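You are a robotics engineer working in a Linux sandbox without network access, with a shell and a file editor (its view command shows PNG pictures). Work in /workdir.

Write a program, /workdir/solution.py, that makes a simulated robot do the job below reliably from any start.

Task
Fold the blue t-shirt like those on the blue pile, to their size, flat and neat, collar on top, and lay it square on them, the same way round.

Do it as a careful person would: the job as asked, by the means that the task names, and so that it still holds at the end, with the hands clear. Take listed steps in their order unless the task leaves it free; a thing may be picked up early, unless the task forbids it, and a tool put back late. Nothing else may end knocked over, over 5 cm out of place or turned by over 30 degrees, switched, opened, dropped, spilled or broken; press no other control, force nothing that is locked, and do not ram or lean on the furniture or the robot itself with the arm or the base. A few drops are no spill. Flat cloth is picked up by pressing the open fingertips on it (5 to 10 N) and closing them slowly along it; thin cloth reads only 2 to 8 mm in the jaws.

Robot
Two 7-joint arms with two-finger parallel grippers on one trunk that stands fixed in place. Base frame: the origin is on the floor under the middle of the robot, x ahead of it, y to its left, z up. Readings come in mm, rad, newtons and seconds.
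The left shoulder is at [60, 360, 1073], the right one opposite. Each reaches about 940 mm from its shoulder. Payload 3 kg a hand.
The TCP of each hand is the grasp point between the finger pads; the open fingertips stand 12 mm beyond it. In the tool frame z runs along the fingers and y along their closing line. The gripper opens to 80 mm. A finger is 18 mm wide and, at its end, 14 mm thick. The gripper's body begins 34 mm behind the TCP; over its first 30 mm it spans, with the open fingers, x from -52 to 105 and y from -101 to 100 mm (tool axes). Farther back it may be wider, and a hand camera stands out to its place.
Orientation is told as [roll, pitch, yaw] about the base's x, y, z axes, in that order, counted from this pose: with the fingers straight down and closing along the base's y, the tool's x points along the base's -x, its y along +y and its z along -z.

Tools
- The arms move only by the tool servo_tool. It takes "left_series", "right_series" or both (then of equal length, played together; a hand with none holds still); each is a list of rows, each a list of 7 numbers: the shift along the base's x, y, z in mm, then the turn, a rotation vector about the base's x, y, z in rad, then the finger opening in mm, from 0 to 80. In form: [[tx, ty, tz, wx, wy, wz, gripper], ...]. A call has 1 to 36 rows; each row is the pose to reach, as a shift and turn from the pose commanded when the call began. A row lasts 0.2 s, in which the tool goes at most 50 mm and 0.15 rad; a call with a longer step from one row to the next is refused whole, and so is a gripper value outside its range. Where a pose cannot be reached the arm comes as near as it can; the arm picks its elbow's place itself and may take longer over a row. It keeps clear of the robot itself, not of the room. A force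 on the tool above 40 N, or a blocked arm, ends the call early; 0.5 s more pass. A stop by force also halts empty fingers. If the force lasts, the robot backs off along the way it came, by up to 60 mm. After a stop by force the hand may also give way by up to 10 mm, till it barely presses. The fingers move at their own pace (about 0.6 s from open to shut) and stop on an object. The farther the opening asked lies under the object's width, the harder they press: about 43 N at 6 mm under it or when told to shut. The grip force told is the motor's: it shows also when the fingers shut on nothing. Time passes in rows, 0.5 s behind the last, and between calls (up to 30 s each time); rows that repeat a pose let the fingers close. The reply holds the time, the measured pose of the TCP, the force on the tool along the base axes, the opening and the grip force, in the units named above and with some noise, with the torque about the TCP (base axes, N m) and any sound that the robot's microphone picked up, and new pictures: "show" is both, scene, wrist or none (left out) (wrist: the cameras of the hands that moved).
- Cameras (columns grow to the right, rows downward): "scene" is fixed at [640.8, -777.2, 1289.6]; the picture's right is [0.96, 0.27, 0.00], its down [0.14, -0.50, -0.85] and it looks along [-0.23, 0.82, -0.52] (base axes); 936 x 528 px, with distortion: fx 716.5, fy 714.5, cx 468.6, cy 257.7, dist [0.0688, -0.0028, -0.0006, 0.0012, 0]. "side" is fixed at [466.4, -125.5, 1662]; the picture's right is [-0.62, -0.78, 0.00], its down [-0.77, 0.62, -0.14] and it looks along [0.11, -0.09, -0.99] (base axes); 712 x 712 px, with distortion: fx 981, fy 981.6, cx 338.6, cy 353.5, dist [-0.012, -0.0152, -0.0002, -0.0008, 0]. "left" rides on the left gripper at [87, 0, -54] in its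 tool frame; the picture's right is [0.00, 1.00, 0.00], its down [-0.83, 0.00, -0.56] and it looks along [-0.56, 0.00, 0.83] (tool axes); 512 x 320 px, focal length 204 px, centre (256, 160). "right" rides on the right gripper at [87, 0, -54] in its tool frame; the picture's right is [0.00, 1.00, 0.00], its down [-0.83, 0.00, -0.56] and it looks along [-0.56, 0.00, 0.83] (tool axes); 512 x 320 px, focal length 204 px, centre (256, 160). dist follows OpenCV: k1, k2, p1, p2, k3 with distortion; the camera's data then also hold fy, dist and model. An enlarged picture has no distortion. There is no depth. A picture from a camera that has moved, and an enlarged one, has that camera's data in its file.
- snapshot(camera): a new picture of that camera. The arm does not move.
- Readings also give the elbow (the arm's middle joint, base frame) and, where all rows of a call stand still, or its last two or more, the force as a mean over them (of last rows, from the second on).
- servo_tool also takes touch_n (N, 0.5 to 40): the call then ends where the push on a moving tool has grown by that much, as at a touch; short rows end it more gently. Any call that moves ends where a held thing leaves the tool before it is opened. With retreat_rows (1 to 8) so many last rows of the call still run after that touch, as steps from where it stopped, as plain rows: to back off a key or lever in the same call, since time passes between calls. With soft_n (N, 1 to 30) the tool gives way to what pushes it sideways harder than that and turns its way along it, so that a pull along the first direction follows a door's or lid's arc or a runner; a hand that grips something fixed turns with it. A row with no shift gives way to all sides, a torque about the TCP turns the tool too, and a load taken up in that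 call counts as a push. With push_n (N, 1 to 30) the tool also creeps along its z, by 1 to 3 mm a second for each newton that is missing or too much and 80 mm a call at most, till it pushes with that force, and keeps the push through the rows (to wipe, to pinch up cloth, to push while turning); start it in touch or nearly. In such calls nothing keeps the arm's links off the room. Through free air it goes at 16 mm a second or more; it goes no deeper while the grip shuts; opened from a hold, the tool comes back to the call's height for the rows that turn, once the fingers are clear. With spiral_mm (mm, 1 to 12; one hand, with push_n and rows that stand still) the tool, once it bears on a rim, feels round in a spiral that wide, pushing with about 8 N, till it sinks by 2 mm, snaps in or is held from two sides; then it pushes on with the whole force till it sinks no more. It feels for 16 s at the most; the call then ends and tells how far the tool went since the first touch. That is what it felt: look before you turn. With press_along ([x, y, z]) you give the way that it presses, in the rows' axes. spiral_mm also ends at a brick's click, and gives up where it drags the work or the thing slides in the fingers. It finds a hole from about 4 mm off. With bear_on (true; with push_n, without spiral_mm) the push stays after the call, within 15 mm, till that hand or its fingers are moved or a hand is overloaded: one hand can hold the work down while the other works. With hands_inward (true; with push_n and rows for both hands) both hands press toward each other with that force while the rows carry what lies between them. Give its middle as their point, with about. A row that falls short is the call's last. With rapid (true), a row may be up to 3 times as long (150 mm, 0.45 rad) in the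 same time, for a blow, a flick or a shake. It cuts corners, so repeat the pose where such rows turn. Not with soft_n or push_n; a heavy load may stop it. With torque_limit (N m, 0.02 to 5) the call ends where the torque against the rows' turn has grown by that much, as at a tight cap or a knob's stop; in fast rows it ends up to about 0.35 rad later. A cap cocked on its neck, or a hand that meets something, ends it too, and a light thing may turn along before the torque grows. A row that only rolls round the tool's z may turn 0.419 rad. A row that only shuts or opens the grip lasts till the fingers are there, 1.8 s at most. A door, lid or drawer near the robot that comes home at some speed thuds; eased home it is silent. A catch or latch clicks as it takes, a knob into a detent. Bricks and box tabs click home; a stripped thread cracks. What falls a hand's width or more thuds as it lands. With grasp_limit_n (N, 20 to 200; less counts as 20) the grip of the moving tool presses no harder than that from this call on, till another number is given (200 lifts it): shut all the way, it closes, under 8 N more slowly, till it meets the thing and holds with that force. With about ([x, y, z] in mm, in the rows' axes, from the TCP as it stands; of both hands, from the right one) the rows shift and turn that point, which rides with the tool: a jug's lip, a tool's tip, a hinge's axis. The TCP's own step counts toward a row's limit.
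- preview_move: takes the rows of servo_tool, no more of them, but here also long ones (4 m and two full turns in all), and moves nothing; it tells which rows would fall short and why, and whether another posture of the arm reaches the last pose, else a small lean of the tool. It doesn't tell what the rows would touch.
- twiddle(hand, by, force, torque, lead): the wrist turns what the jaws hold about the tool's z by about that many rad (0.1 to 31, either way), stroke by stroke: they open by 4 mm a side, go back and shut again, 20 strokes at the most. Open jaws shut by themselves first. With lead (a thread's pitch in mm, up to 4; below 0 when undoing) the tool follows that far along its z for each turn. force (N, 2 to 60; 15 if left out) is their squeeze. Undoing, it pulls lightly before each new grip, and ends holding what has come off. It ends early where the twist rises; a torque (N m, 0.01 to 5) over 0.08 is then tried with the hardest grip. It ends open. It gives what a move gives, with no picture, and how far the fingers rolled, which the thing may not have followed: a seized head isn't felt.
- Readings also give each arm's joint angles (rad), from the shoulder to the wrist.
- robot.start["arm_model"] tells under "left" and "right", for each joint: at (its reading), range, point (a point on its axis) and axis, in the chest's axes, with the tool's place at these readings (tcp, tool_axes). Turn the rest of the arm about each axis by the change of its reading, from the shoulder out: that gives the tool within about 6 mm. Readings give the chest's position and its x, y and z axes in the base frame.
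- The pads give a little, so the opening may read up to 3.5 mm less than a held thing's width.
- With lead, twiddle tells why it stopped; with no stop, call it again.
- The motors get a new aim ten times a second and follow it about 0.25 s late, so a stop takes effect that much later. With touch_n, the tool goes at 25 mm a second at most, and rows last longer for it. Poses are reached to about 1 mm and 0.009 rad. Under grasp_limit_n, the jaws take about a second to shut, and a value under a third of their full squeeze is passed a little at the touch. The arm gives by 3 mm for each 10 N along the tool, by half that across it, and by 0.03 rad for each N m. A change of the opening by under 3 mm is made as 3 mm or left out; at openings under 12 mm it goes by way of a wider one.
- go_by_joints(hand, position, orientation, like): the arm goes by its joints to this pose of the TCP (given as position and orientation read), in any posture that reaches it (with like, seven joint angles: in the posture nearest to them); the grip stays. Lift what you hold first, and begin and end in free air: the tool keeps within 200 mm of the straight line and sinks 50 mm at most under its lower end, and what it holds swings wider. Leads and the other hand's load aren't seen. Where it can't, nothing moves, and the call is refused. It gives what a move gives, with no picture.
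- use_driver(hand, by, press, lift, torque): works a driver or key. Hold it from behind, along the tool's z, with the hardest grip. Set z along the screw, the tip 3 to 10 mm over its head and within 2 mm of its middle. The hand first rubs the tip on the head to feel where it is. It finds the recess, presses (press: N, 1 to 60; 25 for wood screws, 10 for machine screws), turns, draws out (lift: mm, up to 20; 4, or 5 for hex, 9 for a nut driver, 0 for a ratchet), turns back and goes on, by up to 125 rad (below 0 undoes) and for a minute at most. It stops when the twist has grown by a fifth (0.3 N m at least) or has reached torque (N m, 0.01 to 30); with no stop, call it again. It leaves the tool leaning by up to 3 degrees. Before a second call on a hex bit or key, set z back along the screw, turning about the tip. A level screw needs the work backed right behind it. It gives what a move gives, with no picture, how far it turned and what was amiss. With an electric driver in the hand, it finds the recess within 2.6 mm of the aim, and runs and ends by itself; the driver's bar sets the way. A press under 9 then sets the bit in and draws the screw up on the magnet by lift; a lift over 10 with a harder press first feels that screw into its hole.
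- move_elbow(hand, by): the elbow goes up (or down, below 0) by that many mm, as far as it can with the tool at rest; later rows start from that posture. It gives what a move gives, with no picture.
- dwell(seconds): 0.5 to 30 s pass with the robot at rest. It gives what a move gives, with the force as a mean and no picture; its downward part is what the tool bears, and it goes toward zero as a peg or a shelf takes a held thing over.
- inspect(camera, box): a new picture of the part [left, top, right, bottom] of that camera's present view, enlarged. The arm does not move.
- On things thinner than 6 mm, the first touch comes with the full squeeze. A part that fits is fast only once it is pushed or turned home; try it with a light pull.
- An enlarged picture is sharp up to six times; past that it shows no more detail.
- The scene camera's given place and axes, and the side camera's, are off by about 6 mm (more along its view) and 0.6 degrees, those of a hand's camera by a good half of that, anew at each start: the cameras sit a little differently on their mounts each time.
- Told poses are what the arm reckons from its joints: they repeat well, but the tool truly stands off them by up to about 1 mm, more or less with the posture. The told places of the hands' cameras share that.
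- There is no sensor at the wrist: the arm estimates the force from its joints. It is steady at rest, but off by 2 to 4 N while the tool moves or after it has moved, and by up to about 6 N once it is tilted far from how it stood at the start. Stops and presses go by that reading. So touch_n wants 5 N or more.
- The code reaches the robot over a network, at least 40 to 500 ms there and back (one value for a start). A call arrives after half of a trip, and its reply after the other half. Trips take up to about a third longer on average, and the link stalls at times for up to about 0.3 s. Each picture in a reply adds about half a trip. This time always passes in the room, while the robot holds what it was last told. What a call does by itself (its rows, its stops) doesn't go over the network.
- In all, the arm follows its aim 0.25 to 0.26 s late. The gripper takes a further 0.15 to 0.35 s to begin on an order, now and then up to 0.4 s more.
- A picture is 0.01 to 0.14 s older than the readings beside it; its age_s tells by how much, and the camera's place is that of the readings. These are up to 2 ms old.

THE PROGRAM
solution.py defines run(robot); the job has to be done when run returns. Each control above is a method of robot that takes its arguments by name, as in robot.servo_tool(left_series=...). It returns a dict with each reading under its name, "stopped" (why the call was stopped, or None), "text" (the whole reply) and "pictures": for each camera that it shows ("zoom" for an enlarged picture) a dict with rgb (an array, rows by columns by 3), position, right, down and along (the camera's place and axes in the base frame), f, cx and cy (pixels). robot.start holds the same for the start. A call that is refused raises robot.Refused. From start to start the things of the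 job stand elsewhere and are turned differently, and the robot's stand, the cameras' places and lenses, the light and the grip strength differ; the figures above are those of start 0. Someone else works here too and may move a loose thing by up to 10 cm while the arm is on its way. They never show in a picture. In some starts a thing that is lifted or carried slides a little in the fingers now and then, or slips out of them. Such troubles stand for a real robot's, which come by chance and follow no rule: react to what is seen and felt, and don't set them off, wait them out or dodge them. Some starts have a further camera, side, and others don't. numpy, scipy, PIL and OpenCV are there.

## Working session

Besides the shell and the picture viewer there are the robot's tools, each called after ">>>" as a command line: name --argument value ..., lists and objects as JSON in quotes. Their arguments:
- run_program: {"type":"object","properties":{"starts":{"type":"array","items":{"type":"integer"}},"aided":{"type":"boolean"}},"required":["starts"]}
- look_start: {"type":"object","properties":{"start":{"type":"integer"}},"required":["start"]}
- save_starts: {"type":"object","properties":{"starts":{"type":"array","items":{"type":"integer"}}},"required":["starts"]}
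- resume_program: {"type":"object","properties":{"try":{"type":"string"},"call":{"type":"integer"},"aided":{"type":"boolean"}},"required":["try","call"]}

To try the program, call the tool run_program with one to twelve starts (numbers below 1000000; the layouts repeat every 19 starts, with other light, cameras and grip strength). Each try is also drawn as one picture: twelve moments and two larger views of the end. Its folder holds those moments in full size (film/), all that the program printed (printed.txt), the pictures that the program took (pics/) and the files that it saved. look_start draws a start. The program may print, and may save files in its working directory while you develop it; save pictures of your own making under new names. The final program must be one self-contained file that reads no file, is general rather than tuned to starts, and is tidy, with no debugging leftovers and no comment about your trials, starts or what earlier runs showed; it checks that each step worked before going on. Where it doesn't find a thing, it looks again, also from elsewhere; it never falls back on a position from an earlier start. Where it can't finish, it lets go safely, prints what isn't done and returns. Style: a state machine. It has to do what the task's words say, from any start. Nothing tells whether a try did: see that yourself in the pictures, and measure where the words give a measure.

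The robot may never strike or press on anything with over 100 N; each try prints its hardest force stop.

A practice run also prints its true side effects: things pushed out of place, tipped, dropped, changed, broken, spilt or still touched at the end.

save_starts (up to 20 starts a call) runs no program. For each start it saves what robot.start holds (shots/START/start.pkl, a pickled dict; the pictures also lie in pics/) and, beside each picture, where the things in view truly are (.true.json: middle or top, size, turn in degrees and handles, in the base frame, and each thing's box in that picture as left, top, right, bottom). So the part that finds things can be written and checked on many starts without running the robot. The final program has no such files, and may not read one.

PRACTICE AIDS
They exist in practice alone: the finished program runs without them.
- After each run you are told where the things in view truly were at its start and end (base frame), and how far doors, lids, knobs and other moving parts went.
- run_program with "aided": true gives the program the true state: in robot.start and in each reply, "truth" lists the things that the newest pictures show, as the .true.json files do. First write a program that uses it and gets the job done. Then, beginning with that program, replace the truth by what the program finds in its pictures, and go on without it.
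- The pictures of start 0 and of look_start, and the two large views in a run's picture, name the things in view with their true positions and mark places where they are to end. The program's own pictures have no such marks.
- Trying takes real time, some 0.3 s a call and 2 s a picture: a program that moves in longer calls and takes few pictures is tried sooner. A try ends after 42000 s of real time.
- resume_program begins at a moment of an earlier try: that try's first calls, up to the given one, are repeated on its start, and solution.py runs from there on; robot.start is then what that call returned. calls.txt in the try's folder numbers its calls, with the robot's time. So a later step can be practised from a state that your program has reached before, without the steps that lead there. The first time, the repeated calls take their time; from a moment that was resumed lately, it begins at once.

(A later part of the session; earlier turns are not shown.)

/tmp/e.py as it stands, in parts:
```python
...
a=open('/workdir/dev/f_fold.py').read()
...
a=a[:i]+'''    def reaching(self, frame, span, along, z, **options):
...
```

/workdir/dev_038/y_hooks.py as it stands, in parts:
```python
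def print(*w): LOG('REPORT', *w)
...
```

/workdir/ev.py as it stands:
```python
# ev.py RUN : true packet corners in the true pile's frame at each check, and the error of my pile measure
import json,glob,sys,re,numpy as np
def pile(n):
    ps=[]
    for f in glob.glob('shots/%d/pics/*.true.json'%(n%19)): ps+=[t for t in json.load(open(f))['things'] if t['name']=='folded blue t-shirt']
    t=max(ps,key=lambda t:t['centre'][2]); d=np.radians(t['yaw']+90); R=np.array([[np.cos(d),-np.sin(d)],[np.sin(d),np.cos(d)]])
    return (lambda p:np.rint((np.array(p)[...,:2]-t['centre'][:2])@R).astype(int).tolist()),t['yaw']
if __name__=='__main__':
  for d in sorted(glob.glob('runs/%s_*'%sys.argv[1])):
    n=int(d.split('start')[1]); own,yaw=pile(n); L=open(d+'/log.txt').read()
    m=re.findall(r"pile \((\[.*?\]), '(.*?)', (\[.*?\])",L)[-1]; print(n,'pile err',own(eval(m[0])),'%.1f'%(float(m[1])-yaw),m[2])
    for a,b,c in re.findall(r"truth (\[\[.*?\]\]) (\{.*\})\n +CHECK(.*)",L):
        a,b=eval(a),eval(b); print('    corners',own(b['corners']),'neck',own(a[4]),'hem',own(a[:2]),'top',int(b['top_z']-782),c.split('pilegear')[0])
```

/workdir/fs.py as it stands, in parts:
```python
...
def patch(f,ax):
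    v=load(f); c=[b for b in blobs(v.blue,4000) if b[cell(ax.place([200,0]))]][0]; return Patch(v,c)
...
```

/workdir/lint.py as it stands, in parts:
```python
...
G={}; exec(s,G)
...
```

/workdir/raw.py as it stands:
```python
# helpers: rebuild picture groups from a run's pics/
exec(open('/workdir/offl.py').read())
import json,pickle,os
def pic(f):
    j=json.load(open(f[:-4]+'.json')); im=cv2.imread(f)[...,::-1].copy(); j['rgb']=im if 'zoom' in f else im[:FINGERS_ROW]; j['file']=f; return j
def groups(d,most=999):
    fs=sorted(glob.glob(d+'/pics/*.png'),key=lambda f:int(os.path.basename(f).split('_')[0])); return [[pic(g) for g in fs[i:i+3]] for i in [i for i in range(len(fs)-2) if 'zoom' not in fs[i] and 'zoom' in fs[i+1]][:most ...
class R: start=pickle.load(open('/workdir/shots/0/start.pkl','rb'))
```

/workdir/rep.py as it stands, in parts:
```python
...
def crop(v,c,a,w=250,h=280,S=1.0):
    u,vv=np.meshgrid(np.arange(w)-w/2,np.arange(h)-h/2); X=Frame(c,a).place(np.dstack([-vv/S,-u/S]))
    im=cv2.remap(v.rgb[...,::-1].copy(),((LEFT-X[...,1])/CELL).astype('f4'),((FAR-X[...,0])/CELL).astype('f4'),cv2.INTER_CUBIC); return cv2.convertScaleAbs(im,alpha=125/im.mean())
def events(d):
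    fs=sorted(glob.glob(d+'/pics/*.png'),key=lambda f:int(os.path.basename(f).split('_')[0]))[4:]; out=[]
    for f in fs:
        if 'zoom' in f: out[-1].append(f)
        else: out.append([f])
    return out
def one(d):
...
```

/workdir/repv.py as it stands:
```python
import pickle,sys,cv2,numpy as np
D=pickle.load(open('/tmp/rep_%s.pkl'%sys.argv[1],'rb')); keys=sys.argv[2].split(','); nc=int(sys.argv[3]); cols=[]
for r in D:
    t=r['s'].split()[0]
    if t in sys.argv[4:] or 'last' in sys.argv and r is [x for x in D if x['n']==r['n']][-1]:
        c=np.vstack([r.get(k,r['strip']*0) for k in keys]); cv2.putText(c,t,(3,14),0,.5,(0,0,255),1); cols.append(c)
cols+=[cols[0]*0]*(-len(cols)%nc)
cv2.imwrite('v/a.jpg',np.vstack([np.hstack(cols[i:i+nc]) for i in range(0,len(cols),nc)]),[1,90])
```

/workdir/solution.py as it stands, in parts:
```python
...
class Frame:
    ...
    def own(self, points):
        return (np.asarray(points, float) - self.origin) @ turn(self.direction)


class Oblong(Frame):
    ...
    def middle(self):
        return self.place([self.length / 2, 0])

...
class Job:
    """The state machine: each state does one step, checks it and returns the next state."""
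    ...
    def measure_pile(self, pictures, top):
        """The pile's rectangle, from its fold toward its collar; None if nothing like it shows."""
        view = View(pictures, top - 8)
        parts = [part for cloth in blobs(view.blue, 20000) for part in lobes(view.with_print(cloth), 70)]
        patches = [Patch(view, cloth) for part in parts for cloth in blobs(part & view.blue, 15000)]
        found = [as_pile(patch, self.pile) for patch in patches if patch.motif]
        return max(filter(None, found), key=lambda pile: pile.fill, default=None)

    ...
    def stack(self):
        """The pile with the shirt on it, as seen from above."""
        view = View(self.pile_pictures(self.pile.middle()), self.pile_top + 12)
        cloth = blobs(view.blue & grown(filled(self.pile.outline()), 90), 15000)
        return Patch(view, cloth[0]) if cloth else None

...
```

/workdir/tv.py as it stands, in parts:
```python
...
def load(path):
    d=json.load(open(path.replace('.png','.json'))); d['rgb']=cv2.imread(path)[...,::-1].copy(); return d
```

View /workdir/v/a.jpg

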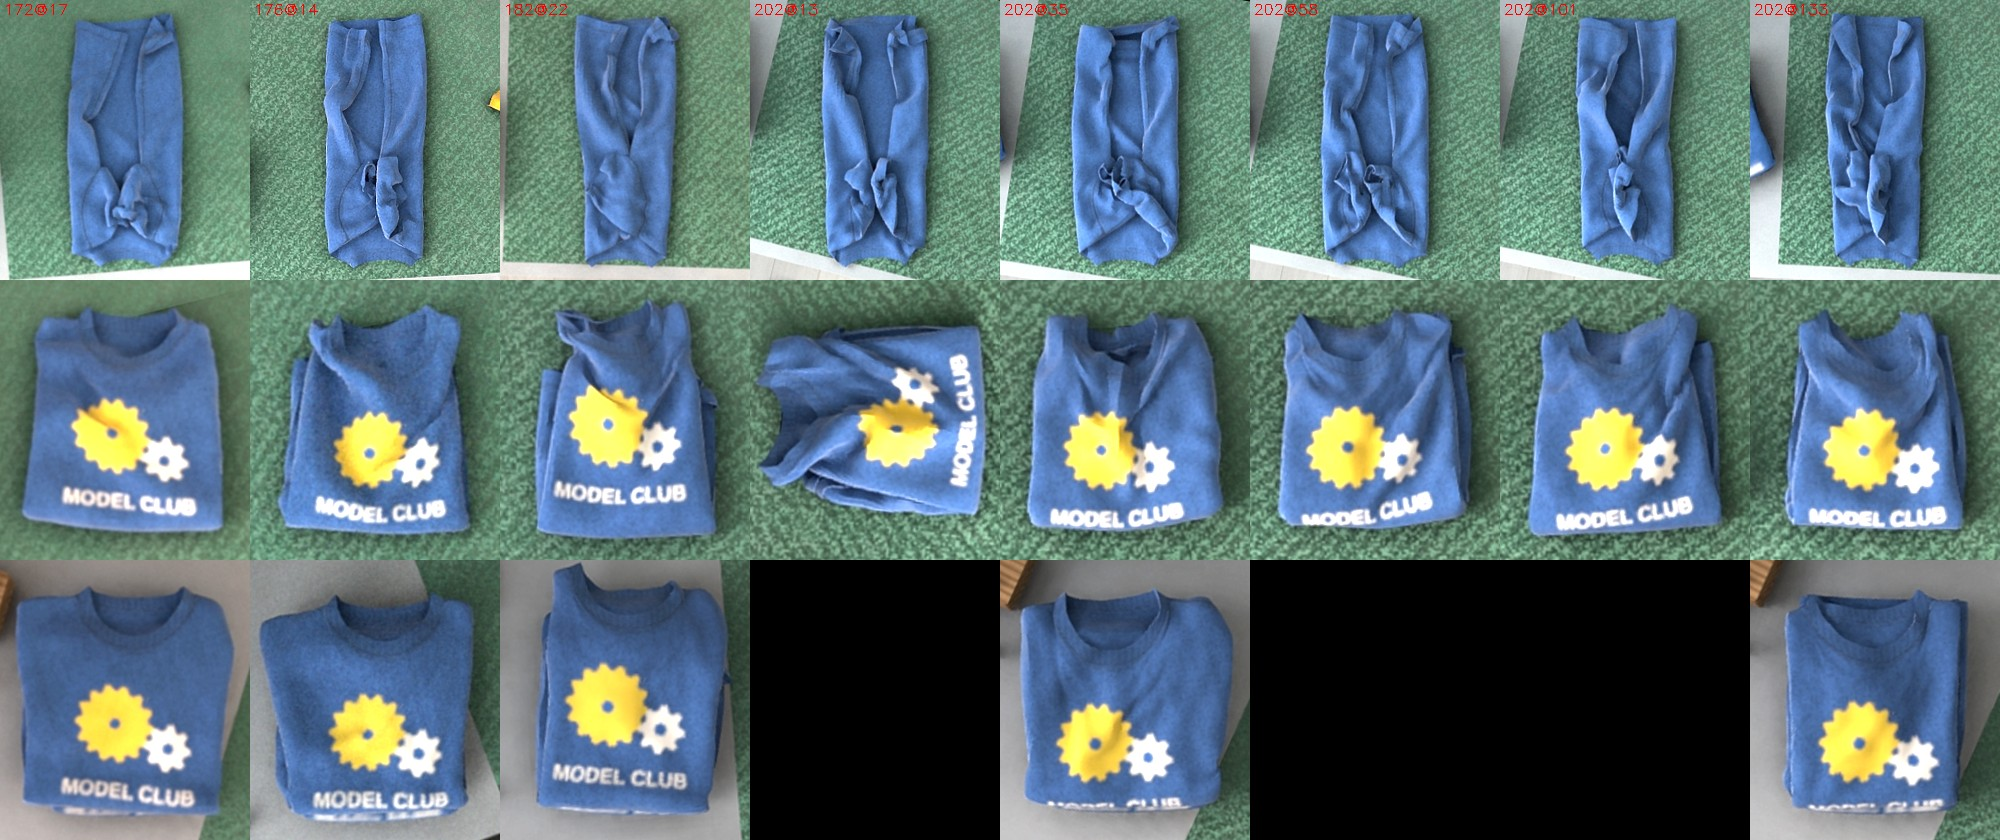

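```bash
cd /workdir && cp solution.py final_041.py && diff final_038.py solution.py; grep -n -E "open\(|imwrite|pickle|truth|Spy|print\(" solution.py; tail -14 solution.py
```

```text
827c827
<             for _ in range(2):
---
>             for _ in range(3):
829c829
<                 if arms.pose[hand][2] < pose[2] + 30:
---
>                 if arms.pose[hand][2] < pose[2] + 16:
966c966,969
<         """The height of the surface at a place, by touch; None if nothing is met."""
---
>         """The height of the surface at a place, by touch; None if nothing is met.
> 
>         The force is only estimated, so a touch counts when it comes twice at the same height.
>         """
970,971c973,979
<         self.arms.move({hand: {"z": lowest + TOUCH}, "step": CREEP}, touch_n=6)
<         return self.arms.place(hand)[2] - TOUCH if self.arms.now["stopped"] else None
---
>         before, height = np.inf, highest + 10
>         while before - height > 2:
>             self.arms.move({hand: {"z": lowest + TOUCH}, "step": CREEP}, touch_n=7)
>             if not self.arms.now["stopped"]:
>                 return None
>             before, height = height, self.arms.place(hand)[2] - TOUCH
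>         return height
448:    def with_print(self, cloth):
499:        self.mask = mask = view.with_print(blue)
583:    def by_print(self, patch):
607:        top = known.by_print(patch)
962:        print("Not done: the table's mat was not found.")
987:        parts = [part for cloth in blobs(view.blue, 20000) for part in lobes(view.with_print(cloth), 70)]
1005:        print("Not done: the pile of folded shirts was not found.")
1015:            print("Not done: the shirt could not be spread, folded and laid on the pile.")
1156:        print("Putting the shirt down to take it anew.")
1252:        print("A fold has gone wrong: opening the shirt again.")
1266:        chest = self.pile.by_print(patch)
1396:                                       pile.by_print(stack).place([pile.length - 18, 0]))
1404:            print("Done: the shirt lies folded on the pile.")
1407:            print("Not done: the folded shirt does not lie square on the pile.")
1417:            print("Not done: the shirt was not found.")
1419:        print("The shirt does not lie square on the pile: taking it off.")
1429:            print("Not done: the pictures could not be read.")
        self.let_go(self.holding)
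        return self.hang_by_corner if self.look() else self.clear_pile


def run(robot):
    job = Job(robot)
    state = job.survey
    while state:
        try:
            state = state()
        except (ValueError, IndexError):  # an outline that cannot be measured
            state = job.after_misreading
    job.let_go(job.holding)
    job.go({})
```

>>> run_program --starts '[194,197,205,207]'

```text
start 194: the program ran to its end; ended at 893 s after 301 calls; force stops 2, the hardest at 40 N; side effects: none; picture: runs/041_start194/film.png
truly, at the start (base frame, mm): blue t-shirt middle [628.0, -112.0, 762.0], its own corners (two of the hem, then the upper outer ends) [[592.0, -155.0, 743.0], [629.0, -105.0, 742.0], [684.0, -155.0, 741.0], [540.0, -26.0, 741.0]], the middle of its top edge [655.0, -61.0, 742.0], 22% lying open; folded blue t-shirt middle [589.0, 157.0, 771.0], turned -79.0 degrees; folded blue t-shirt middle [600.0, 169.0, 750.0], turned -81.0 degrees; yellow cloth middle [656.0, -467.0, 761.0], its own corners [[590.0, -406.0, 741.0], [544.0, -468.0, 761.0], [762.0, -544.0, 743.0], [701.0, -355.0, 743.0]], 24% lying open; red pilot middle [488.0, 372.0, 758.0], turned -90.0 degrees; blue pilot middle [628.0, 372.0, 758.0], turned -90.0 degrees
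truly, at the end (base frame, mm): blue t-shirt middle [573.0, 158.0, 797.0], its own corners (two of the hem, then the upper outer ends) [[622.0, 165.0, 787.0], [638.0, 153.0, 792.0], [591.0, 213.0, 793.0], [602.0, 170.0, 805.0]], the middle of its top edge [687.0, 184.0, 781.0], 24% lying open; black engine middle [453.0, 582.0, 757.0], turned -96.0 degrees; red tail fin middle [478.0, 462.0, 768.0], turned -82.0 degrees; biplane fuselage middle [618.0, 677.0, 812.0], turned -90.0 degrees
Putting the shirt down to take it anew.
Done: the shirt lies folded on the pile.

start 197: the program ran to its end; ended at 415 s after 141 calls; force stops 0; side effects: none; picture: runs/041_start197/film.png
truly, at the start (base frame, mm): blue t-shirt middle [636.0, -189.0, 762.0], its own corners (two of the hem, then the upper outer ends) [[589.0, -219.0, 743.0], [639.0, -182.0, 742.0], [677.0, -245.0, 741.0], [577.0, -81.0, 742.0]], the middle of its top edge [677.0, -147.0, 742.0], 22% lying open; yellow cloth middle [656.0, -567.0, 761.0], its own corners [[590.0, -506.0, 741.0], [544.0, -568.0, 761.0], [762.0, -644.0, 743.0], [701.0, -455.0, 743.0]], 24% lying open; red pilot middle [488.0, 272.0, 758.0], turned -90.0 degrees; folded blue t-shirt middle [703.0, 115.0, 771.0], turned -75.0 degrees; folded blue t-shirt middle [713.0, 128.0, 750.0], turned -78.0 degrees; blue pilot middle [628.0, 272.0, 758.0], turned -90.0 degrees; wing thumb nut middle [558.0, 322.0, 746.0], turned -90.0 degrees; brass sleeve middle [628.0, 332.0, 762.0], turned -90.0 degrees; red tail fin middle [478.0, 362.0, 768.0], turned -82.0 degrees; wing strut middle [740.0, 275.0, 792.0], turned -90.0 degrees; wooden propeller middle [694.0, 332.0, 768.0], turned -90.0 degrees; wing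 strut middle [740.0, 313.0, 792.0], turned -90.0 degrees; wing thumb nut middle [558.0, 382.0, 746.0], turned -90.0 degrees
truly, at the end (base frame, mm): blue t-shirt middle [691.0, 117.0, 796.0], its own corners (two of the hem, then the upper outer ends) [[756.0, 160.0, 792.0], [794.0, 110.0, 792.0], [687.0, 130.0, 786.0], [677.0, 142.0, 801.0]], the middle of its top edge [796.0, 144.0, 785.0], 26% lying open; black engine middle [453.0, 482.0, 757.0], turned -96.0 degrees; biplane fuselage middle [618.0, 577.0, 812.0], turned -90.0 degrees
Done: the shirt lies folded on the pile.

start 205: the program ran to its end; ended at 2582 s after 829 calls; force stops 0; side effects: none; picture: runs/041_start205/film.png
truly, at the start (base frame, mm): blue t-shirt middle [469.0, 26.0, 762.0], its own corners (two of the hem, then the upper outer ends) [[428.0, -12.0, 743.0], [471.0, 33.0, 742.0], [520.0, -22.0, 741.0], [390.0, 121.0, 741.0]], the middle of its top edge [501.0, 74.0, 742.0], 22% lying open; folded blue t-shirt middle [473.0, 300.0, 771.0], turned -90.0 degrees; folded blue t-shirt middle [483.0, 303.0, 750.0], turned -93.0 degrees; yellow cloth middle [505.0, -317.0, 761.0], its own corners [[440.0, -256.0, 741.0], [394.0, -318.0, 761.0], [612.0, -394.0, 743.0], [551.0, -206.0, 743.0]], 24% lying open; wing strut middle [590.0, 525.0, 792.0], turned -90.0 degrees; wing strut middle [590.0, 563.0, 792.0], turned -90.0 degrees; blue pilot middle [478.0, 522.0, 758.0], turned -90.0 degrees; wooden propeller middle [544.0, 582.0, 768.0], turned -90.0 degrees; wing strut middle [590.0, 601.0, 792.0], turned -90.0 degrees
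truly, at the end (base frame, mm): blue t-shirt middle [449.0, 307.0, 796.0], its own corners (two of the hem, then the upper outer ends) [[546.0, 330.0, 798.0], [546.0, 279.0, 794.0], [444.0, 291.0, 798.0], [438.0, 356.0, 793.0]], the middle of its top edge [553.0, 318.0, 797.0], 26% lying open; wing strut middle [590.0, 601.0, 792.0], turned -90.0 degrees; wooden propeller middle [544.0, 582.0, 768.0], turned -90.0 degrees; wing strut middle [590.0, 563.0, 792.0], turned -90.0 degrees; wing strut middle [590.0, 639.0, 792.0], turned -90.0 degrees; brass sleeve middle [478.0, 582.0, 762.0], turned -90.0 degrees; brass sleeve middle [478.0, 632.0, 762.0], turned -90.0 degrees; wing strut middle [590.0, 525.0, 792.0], turned -90.0 degrees; blue pilot middle [478.0, 522.0, 758.0], turned -90.0 degrees; wing thumb nut middle [408.0, 572.0, 746.0], turned -90.0 degrees; wing thumb nut middle [408.0, 632.0, 746.0], turned -90.0 degrees; red tail fin middle [328.0, 612.0, 768.0], turned -82.0 degrees; red pilot middle [338.0, 522.0, 758.0], turned -90.0 degrees; strut block middle [568.0, 582.0, 755.0], turned -90.0 degrees
Putting the shirt down to take it anew.
The shirt does not lie square on the pile: taking it off.
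Putting the shirt down to take it anew.
Putting the shirt down to take it anew.
A fold has gone wrong: opening the shirt again.
Putting the shirt down to take it anew.
A fold has gone wrong: opening the shirt again.
Done: the shirt lies folded on the pile.

start 207: the program ran to its end; ended at 464 s after 167 calls; force stops 0; side effects: none; picture: runs/041_start207/film.png
truly, at the start (base frame, mm): blue t-shirt middle [636.0, -92.0, 762.0], its own corners (two of the hem, then the upper outer ends) [[583.0, -108.0, 743.0], [641.0, -87.0, 742.0], [660.0, -158.0, 741.0], [609.0, 28.0, 741.0]], the middle of its top edge [687.0, -64.0, 742.0], 22% lying open; folded blue t-shirt middle [743.0, 128.0, 771.0], turned -81.0 degrees; yellow cloth middle [705.0, -467.0, 761.0], its own corners [[640.0, -406.0, 741.0], [594.0, -468.0, 761.0], [812.0, -544.0, 743.0], [751.0, -356.0, 743.0]], 24% lying open; folded blue t-shirt middle [754.0, 139.0, 750.0], turned -84.0 degrees; red pilot middle [538.0, 372.0, 758.0], turned -90.0 degrees; blue pilot middle [678.0, 372.0, 758.0], turned -90.0 degrees; wing thumb nut middle [608.0, 422.0, 746.0], turned -90.0 degrees; wing strut middle [790.0, 375.0, 792.0], turned -90.0 degrees; brass sleeve middle [678.0, 432.0, 762.0], turned -90.0 degrees; red tail fin middle [528.0, 462.0, 768.0], turned -82.0 degrees; wooden propeller middle [744.0, 432.0, 768.0], turned -90.0 degrees; wing strut middle [790.0, 413.0, 792.0], turned -90.0 degrees; wing thumb nut middle [608.0, 482.0, 746.0], turned -90.0 degrees; brass sleeve middle [678.0, 482.0, 762.0], turned -90.0 degrees; wing strut middle [790.0, 451.0, 792.0], turned -90.0 degrees; strut block middle [768.0, 432.0, 755.0], turned -90.0 degrees
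truly, at the end (base frame, mm): blue t-shirt middle [726.0, 131.0, 796.0], its own corners (two of the hem, then the upper outer ends) [[783.0, 148.0, 790.0], [825.0, 110.0, 787.0], [731.0, 160.0, 791.0], [754.0, 193.0, 791.0]], the middle of its top edge [837.0, 146.0, 783.0], 27% lying open; black engine middle [503.0, 582.0, 757.0], turned -96.0 degrees; red tail fin middle [528.0, 462.0, 768.0], turned -82.0 degrees
Done: the shirt lies folded on the pile.
```

```bash
cd /workdir && cmp solution.py final_041.py && python3 rep.py 041 && python3 repv.py 041 stack 4 last && python3 - <<'EOF'
import cv2,numpy as np
top=cv2.imread('v/a.jpg'); top=cv2.resize(top,None,fx=1.6,fy=1.6)
rows=[cv2.imread('runs/041_start%d/film.png'%n) for n in (194,197,205,207)]
rows=[cv2.resize(r[-400:],(800,250)) for r in rows]
cv2.imwrite('v/b.jpg',np.vstack([top,np.hstack(rows[:2]),np.hstack(rows[2:])]))
import ev
for n,m,k in ((189,(477,292),(579,284)),(190,(718,43),(826,61)),(200,(729,151),(819,86)),(202,(731,152),(817,197)),(203,(526,165),(628,188)),(204,(376,330),(480,303)),(194,(573,158),(687,184)),(197,(691,117),(796,144)),(205,(449,307),(553,318)),(207,(726,131),(837,146))):
    o=ev.pile(n)[0]; print(n,o([*m,0]),o([*k,0]))
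EOF
```

```text
194@26 strip 412x171 nk 3 | pk dL 12 dW -6 out 3 skew 0.01 [12, 9]
197@12 strip 433x164 nk 3 | pk dL 9 dW -6 out 3 skew -0.05 [12, -6] | near 9 far 4 l 2 r -0 skew -0.04 [4, -3] col 0.71 [-16, 2]
205@29 strip 437x165 nk 0 | pk dL -3 dW -11 out 1 skew 0.06 [4, -3] | near 8 far 0 l 0 r 8 skew -0.05 [-13, -23]* col 0.68 [-38, -14]
205@87 strip 429x170 nk -6 | pk dL 1 dW 3 out 5 skew 0.02 [7, 3] | near 4 far 0 l 6 r 11 skew 0.05 [-8, 10] col 0.70 [-28, 10]
207@14 strip 448x178 nk -6 | pk dL 19 dW 1 out 4 skew 0.03 [4, 0] | near 11 far 0 l 4 r 0 skew -0.01 [-1, -7] col 0.74 [-18, -2]
189 [-3, 2] [99, 3]
190 [-14, 3] [95, 18]
200 [-7, -2] [103, -18]
202 [-12, 3] [85, 8]
203 [-6, 7] [98, 17]
204 [-10, 3] [96, -10]
194 [-16, 4] [101, 8]
197 [-11, 5] [97, 4]
205 [-24, 7] [80, 18]
207 [-16, 6] [96, 3]
```

View /workdir/v/b.jpg

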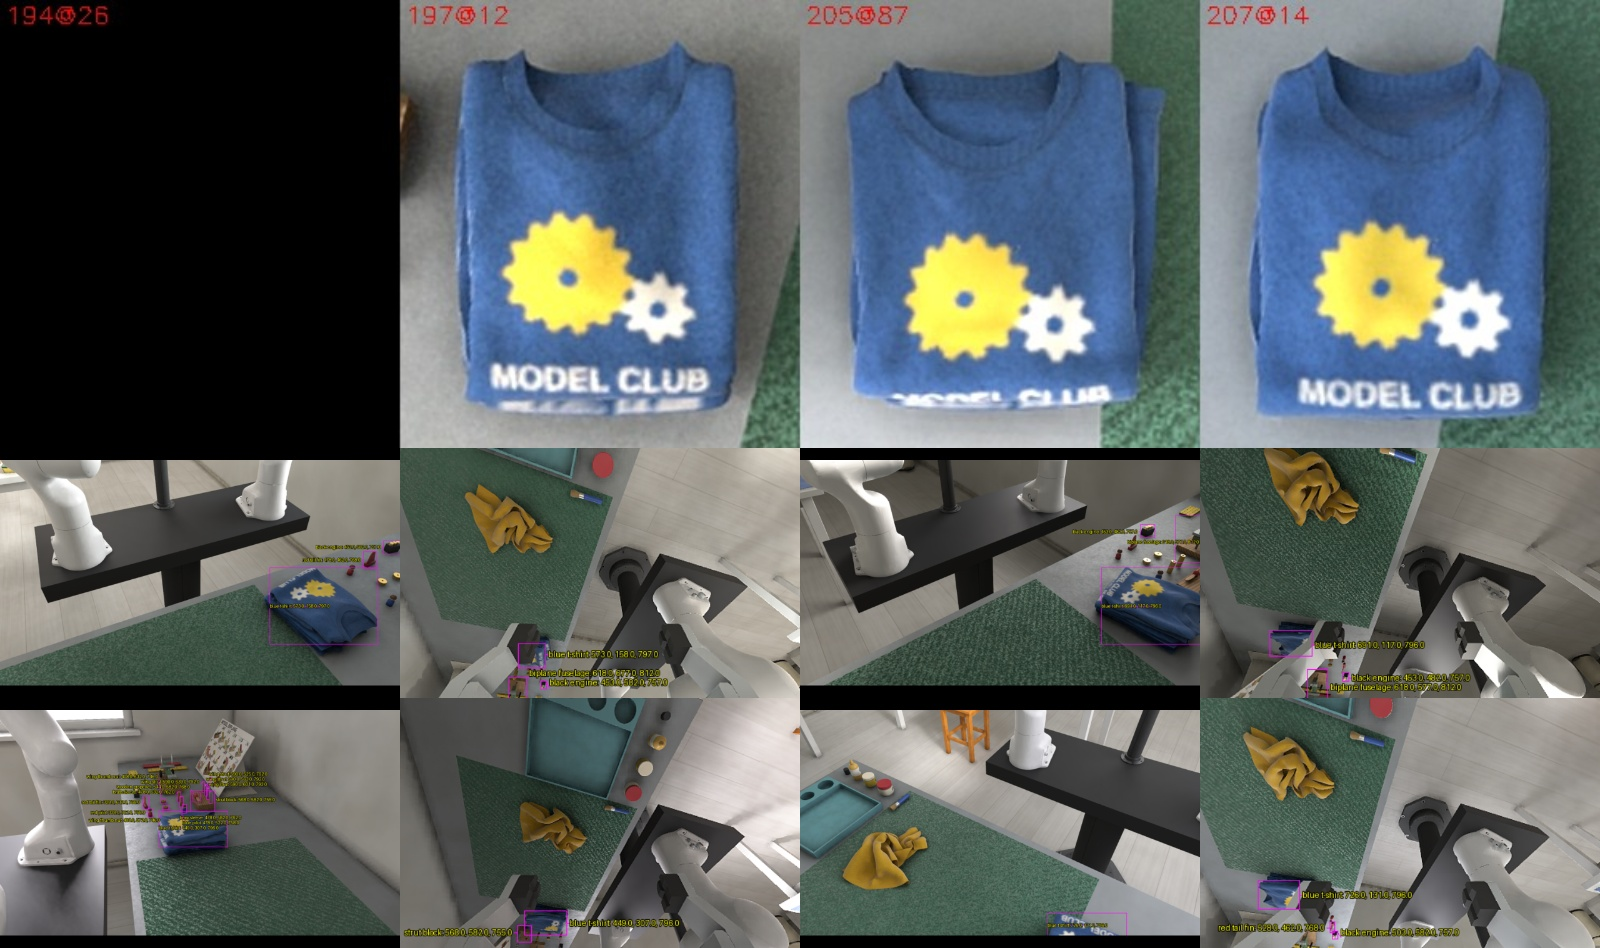

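```bash
cd /workdir && cat > /tmp/e194.py <<'EOF'
import sys; sys.argv=['','041']
exec(open('/workdir/rep.py').read().split("def one(d)")[0])
ims=[]
for n in (194,205):
    d='/workdir/runs/041_start%d'%n; G=groups(d); E=events(d); print(''.join((('L' if 'left' in e[0] else 'R') if len(e)>1 else ('l' if 'left' in e[0] else 'r')) for e in E)[-16:])
    j=Job(R); j.pile_top=779; p0=j.pile=j.measure_pile(G[1],779); p=j.pile=j.measure_pile(G[-3],779); j.pile_pictures=lambda n:G[-1]; w=j.stack(); o=p.own(w.edge)
    print(n,'pile moved',(p.middle()-p0.middle()).round(),round(np.degrees(p.direction-p0.direction),1),'near %.0f far %.0f l %.0f r %.0f'%(-o[:,0].min(),o[:,0].max()-p.length,o[:,1].max()-p.width/2,-o[:,1].min()-p.width/2))
    ims+=[crop(p.patch.view,p.middle(),p.direction,400,450,1.6),crop(w.view,p.middle(),p.direction,400,450,1.6)]
cv2.imwrite('/workdir/v/a.jpg',np.hstack(ims))
EOF
python3 /tmp/e194.py; python3 lint.py; cmp solution.py final_041.py && echo same
```

```text
lrRRRRRlrLLLLlrL
194 pile moved [0. 2.] -0.7 near 9 far 1 l 2 r -3
lrRRlrRRRlrLLlrL
205 pile moved [-10.   4.] 1.7 near 4 far -4 l 6 r 11
undefined x
undefined y
set()
same
```

View /workdir/v/a.jpg

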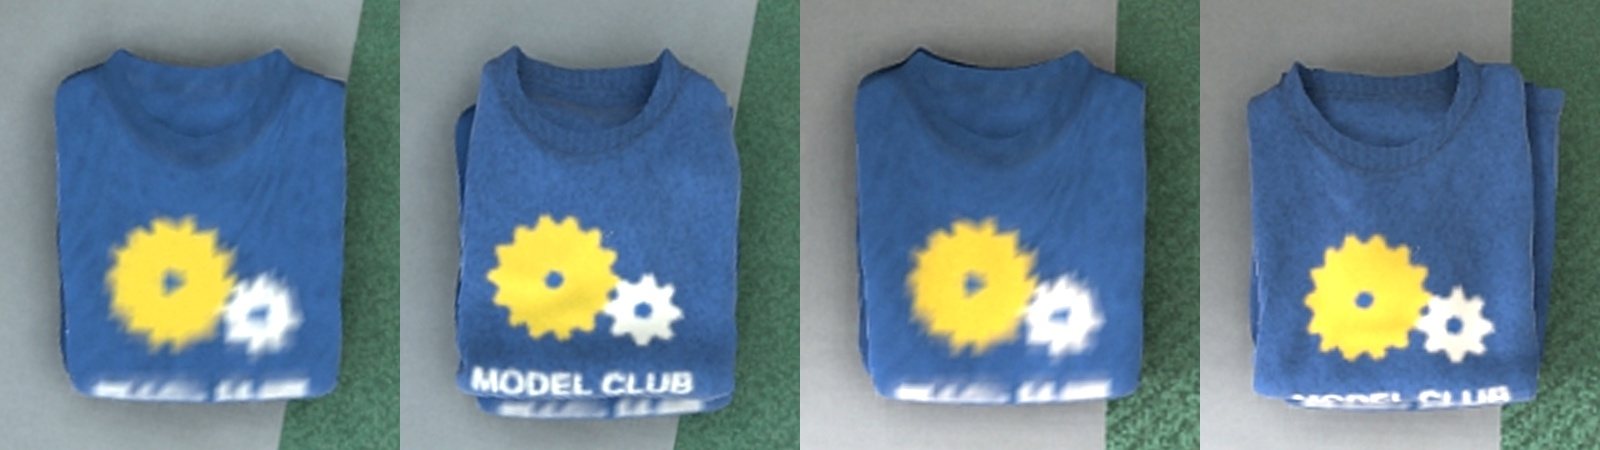

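```bash
cd /workdir && python3 - <<'EOF'
import pickle,cv2,numpy as np
D=pickle.load(open('/tmp/rep_038.pkl','rb')); ims=[]
for n in ('180','182','190','200','202','204'):
    r=[x for x in D if x['n']==n][-1]; im=cv2.resize(r['stack'],None,fx=2.4,fy=2.4,interpolation=cv2.INTER_CUBIC)
    for x in range(0,250,5): cv2.line(im,(int(x*2.4),200),(int(x*2.4),208 if x%10 else 216),(0,0,255),1)
    cv2.putText(im,n,(3,18),0,.7,(0,0,255),2); ims.append(im)
cv2.imwrite('v/a.jpg',np.vstack([np.hstack(ims[:3]),np.hstack(ims[3:])]))
EOF
```

```text
(no output)
```

View /workdir/v/a.jpg

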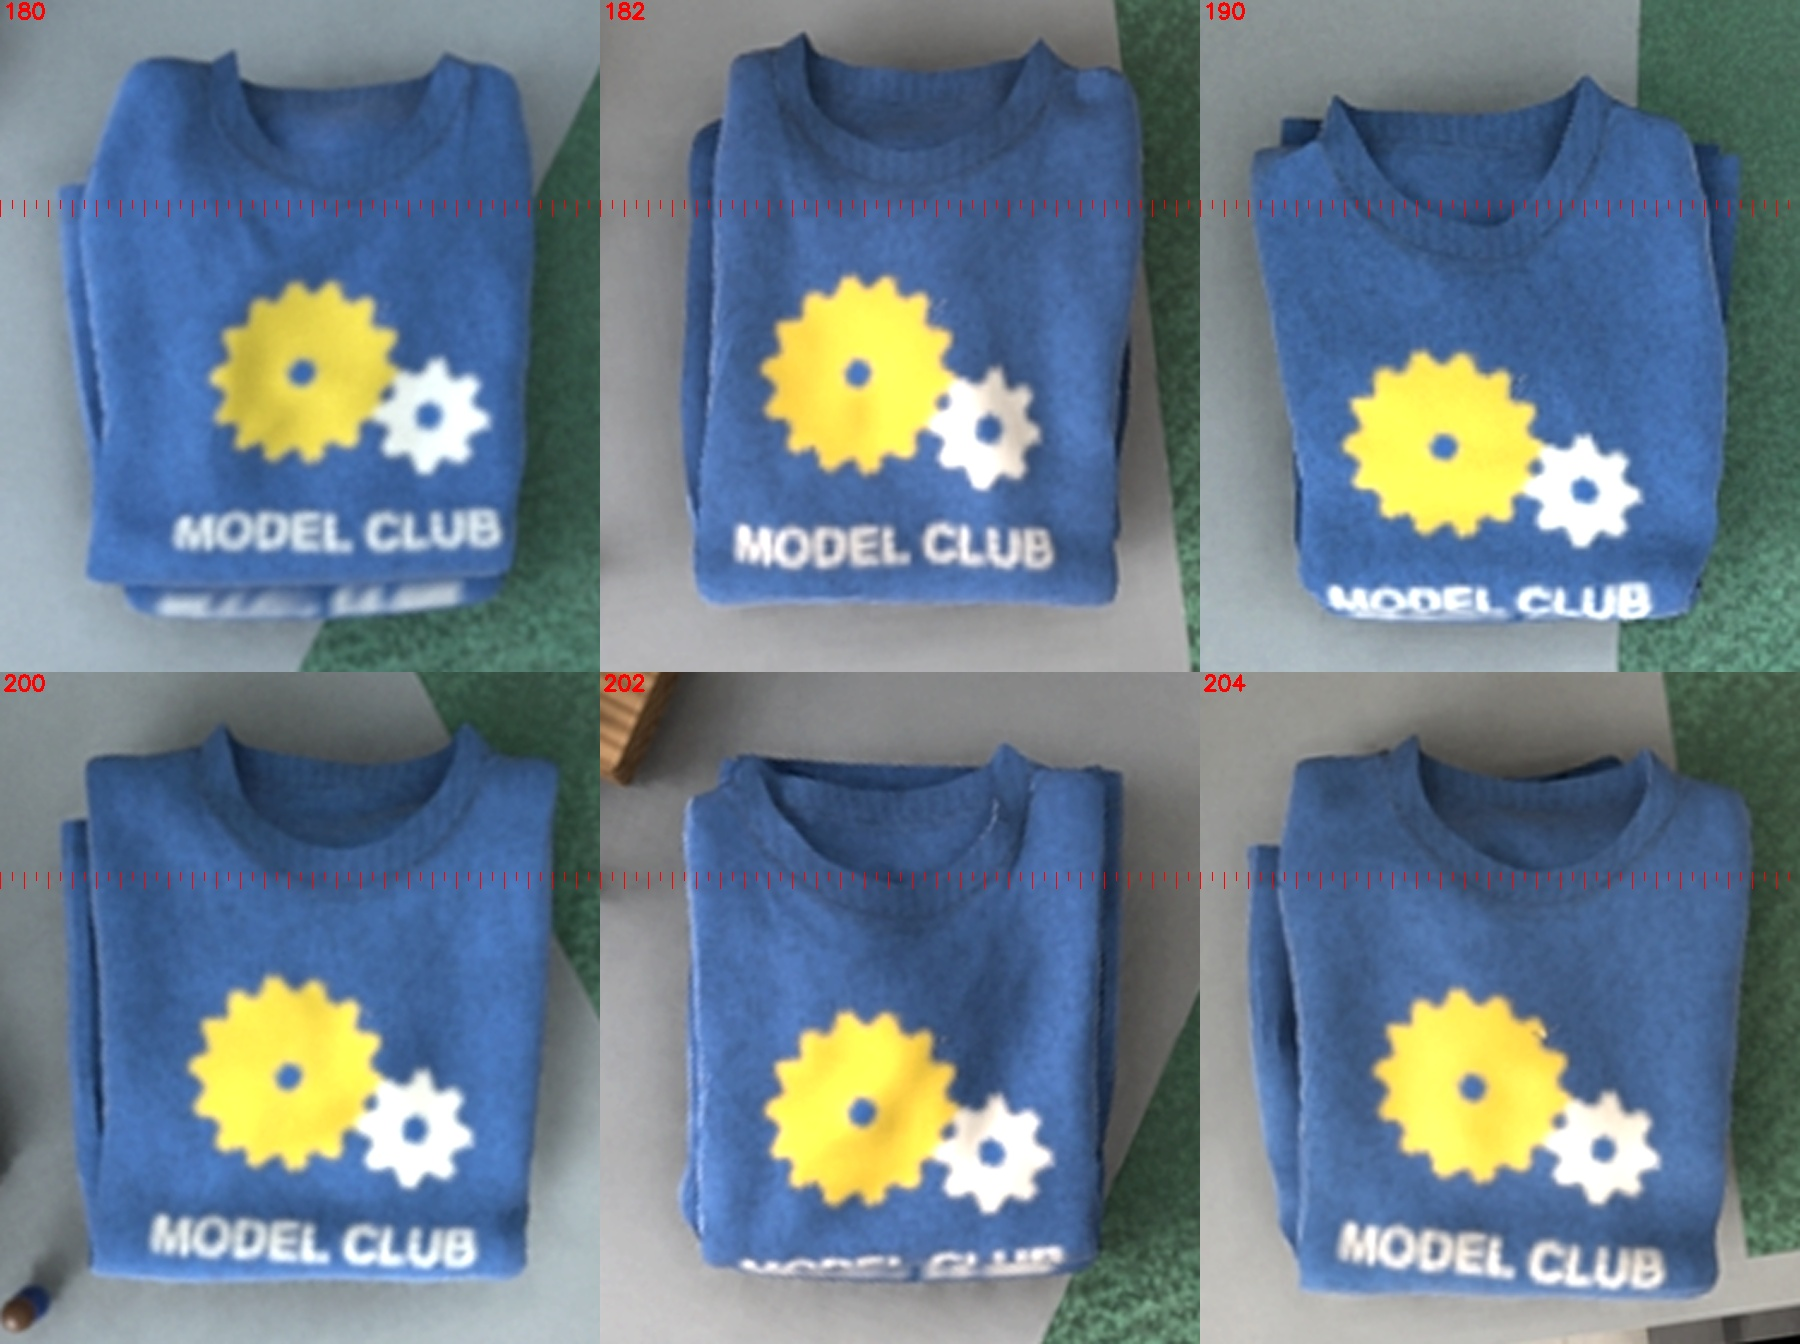

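```bash
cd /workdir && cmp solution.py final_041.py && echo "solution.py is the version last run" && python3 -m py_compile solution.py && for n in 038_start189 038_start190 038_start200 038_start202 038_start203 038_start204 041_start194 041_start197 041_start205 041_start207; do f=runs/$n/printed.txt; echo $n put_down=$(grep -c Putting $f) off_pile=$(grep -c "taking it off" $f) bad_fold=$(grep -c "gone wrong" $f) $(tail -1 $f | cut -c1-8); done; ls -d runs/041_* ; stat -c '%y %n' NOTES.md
```

```text
solution.py is the version last run
038_start189 put_down=1 off_pile=0 bad_fold=0 Done: th
038_start190 put_down=0 off_pile=0 bad_fold=0 Done: th
038_start200 put_down=0 off_pile=0 bad_fold=0 Done: th
038_start202 put_down=5 off_pile=1 bad_fold=5 Done: th
038_start203 put_down=2 off_pile=0 bad_fold=0 Done: th
038_start204 put_down=0 off_pile=0 bad_fold=0 Done: th
041_start194 put_down=1 off_pile=0 bad_fold=0 Done: th
041_start197 put_down=0 off_pile=0 bad_fold=0 Done: th
041_start205 put_down=4 off_pile=1 bad_fold=2 Done: th
041_start207 put_down=0 off_pile=0 bad_fold=0 Done: th
runs/041_start194
runs/041_start197
runs/041_start205
runs/041_start207
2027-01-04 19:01:07.856915323 +0000 NOTES.md
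```

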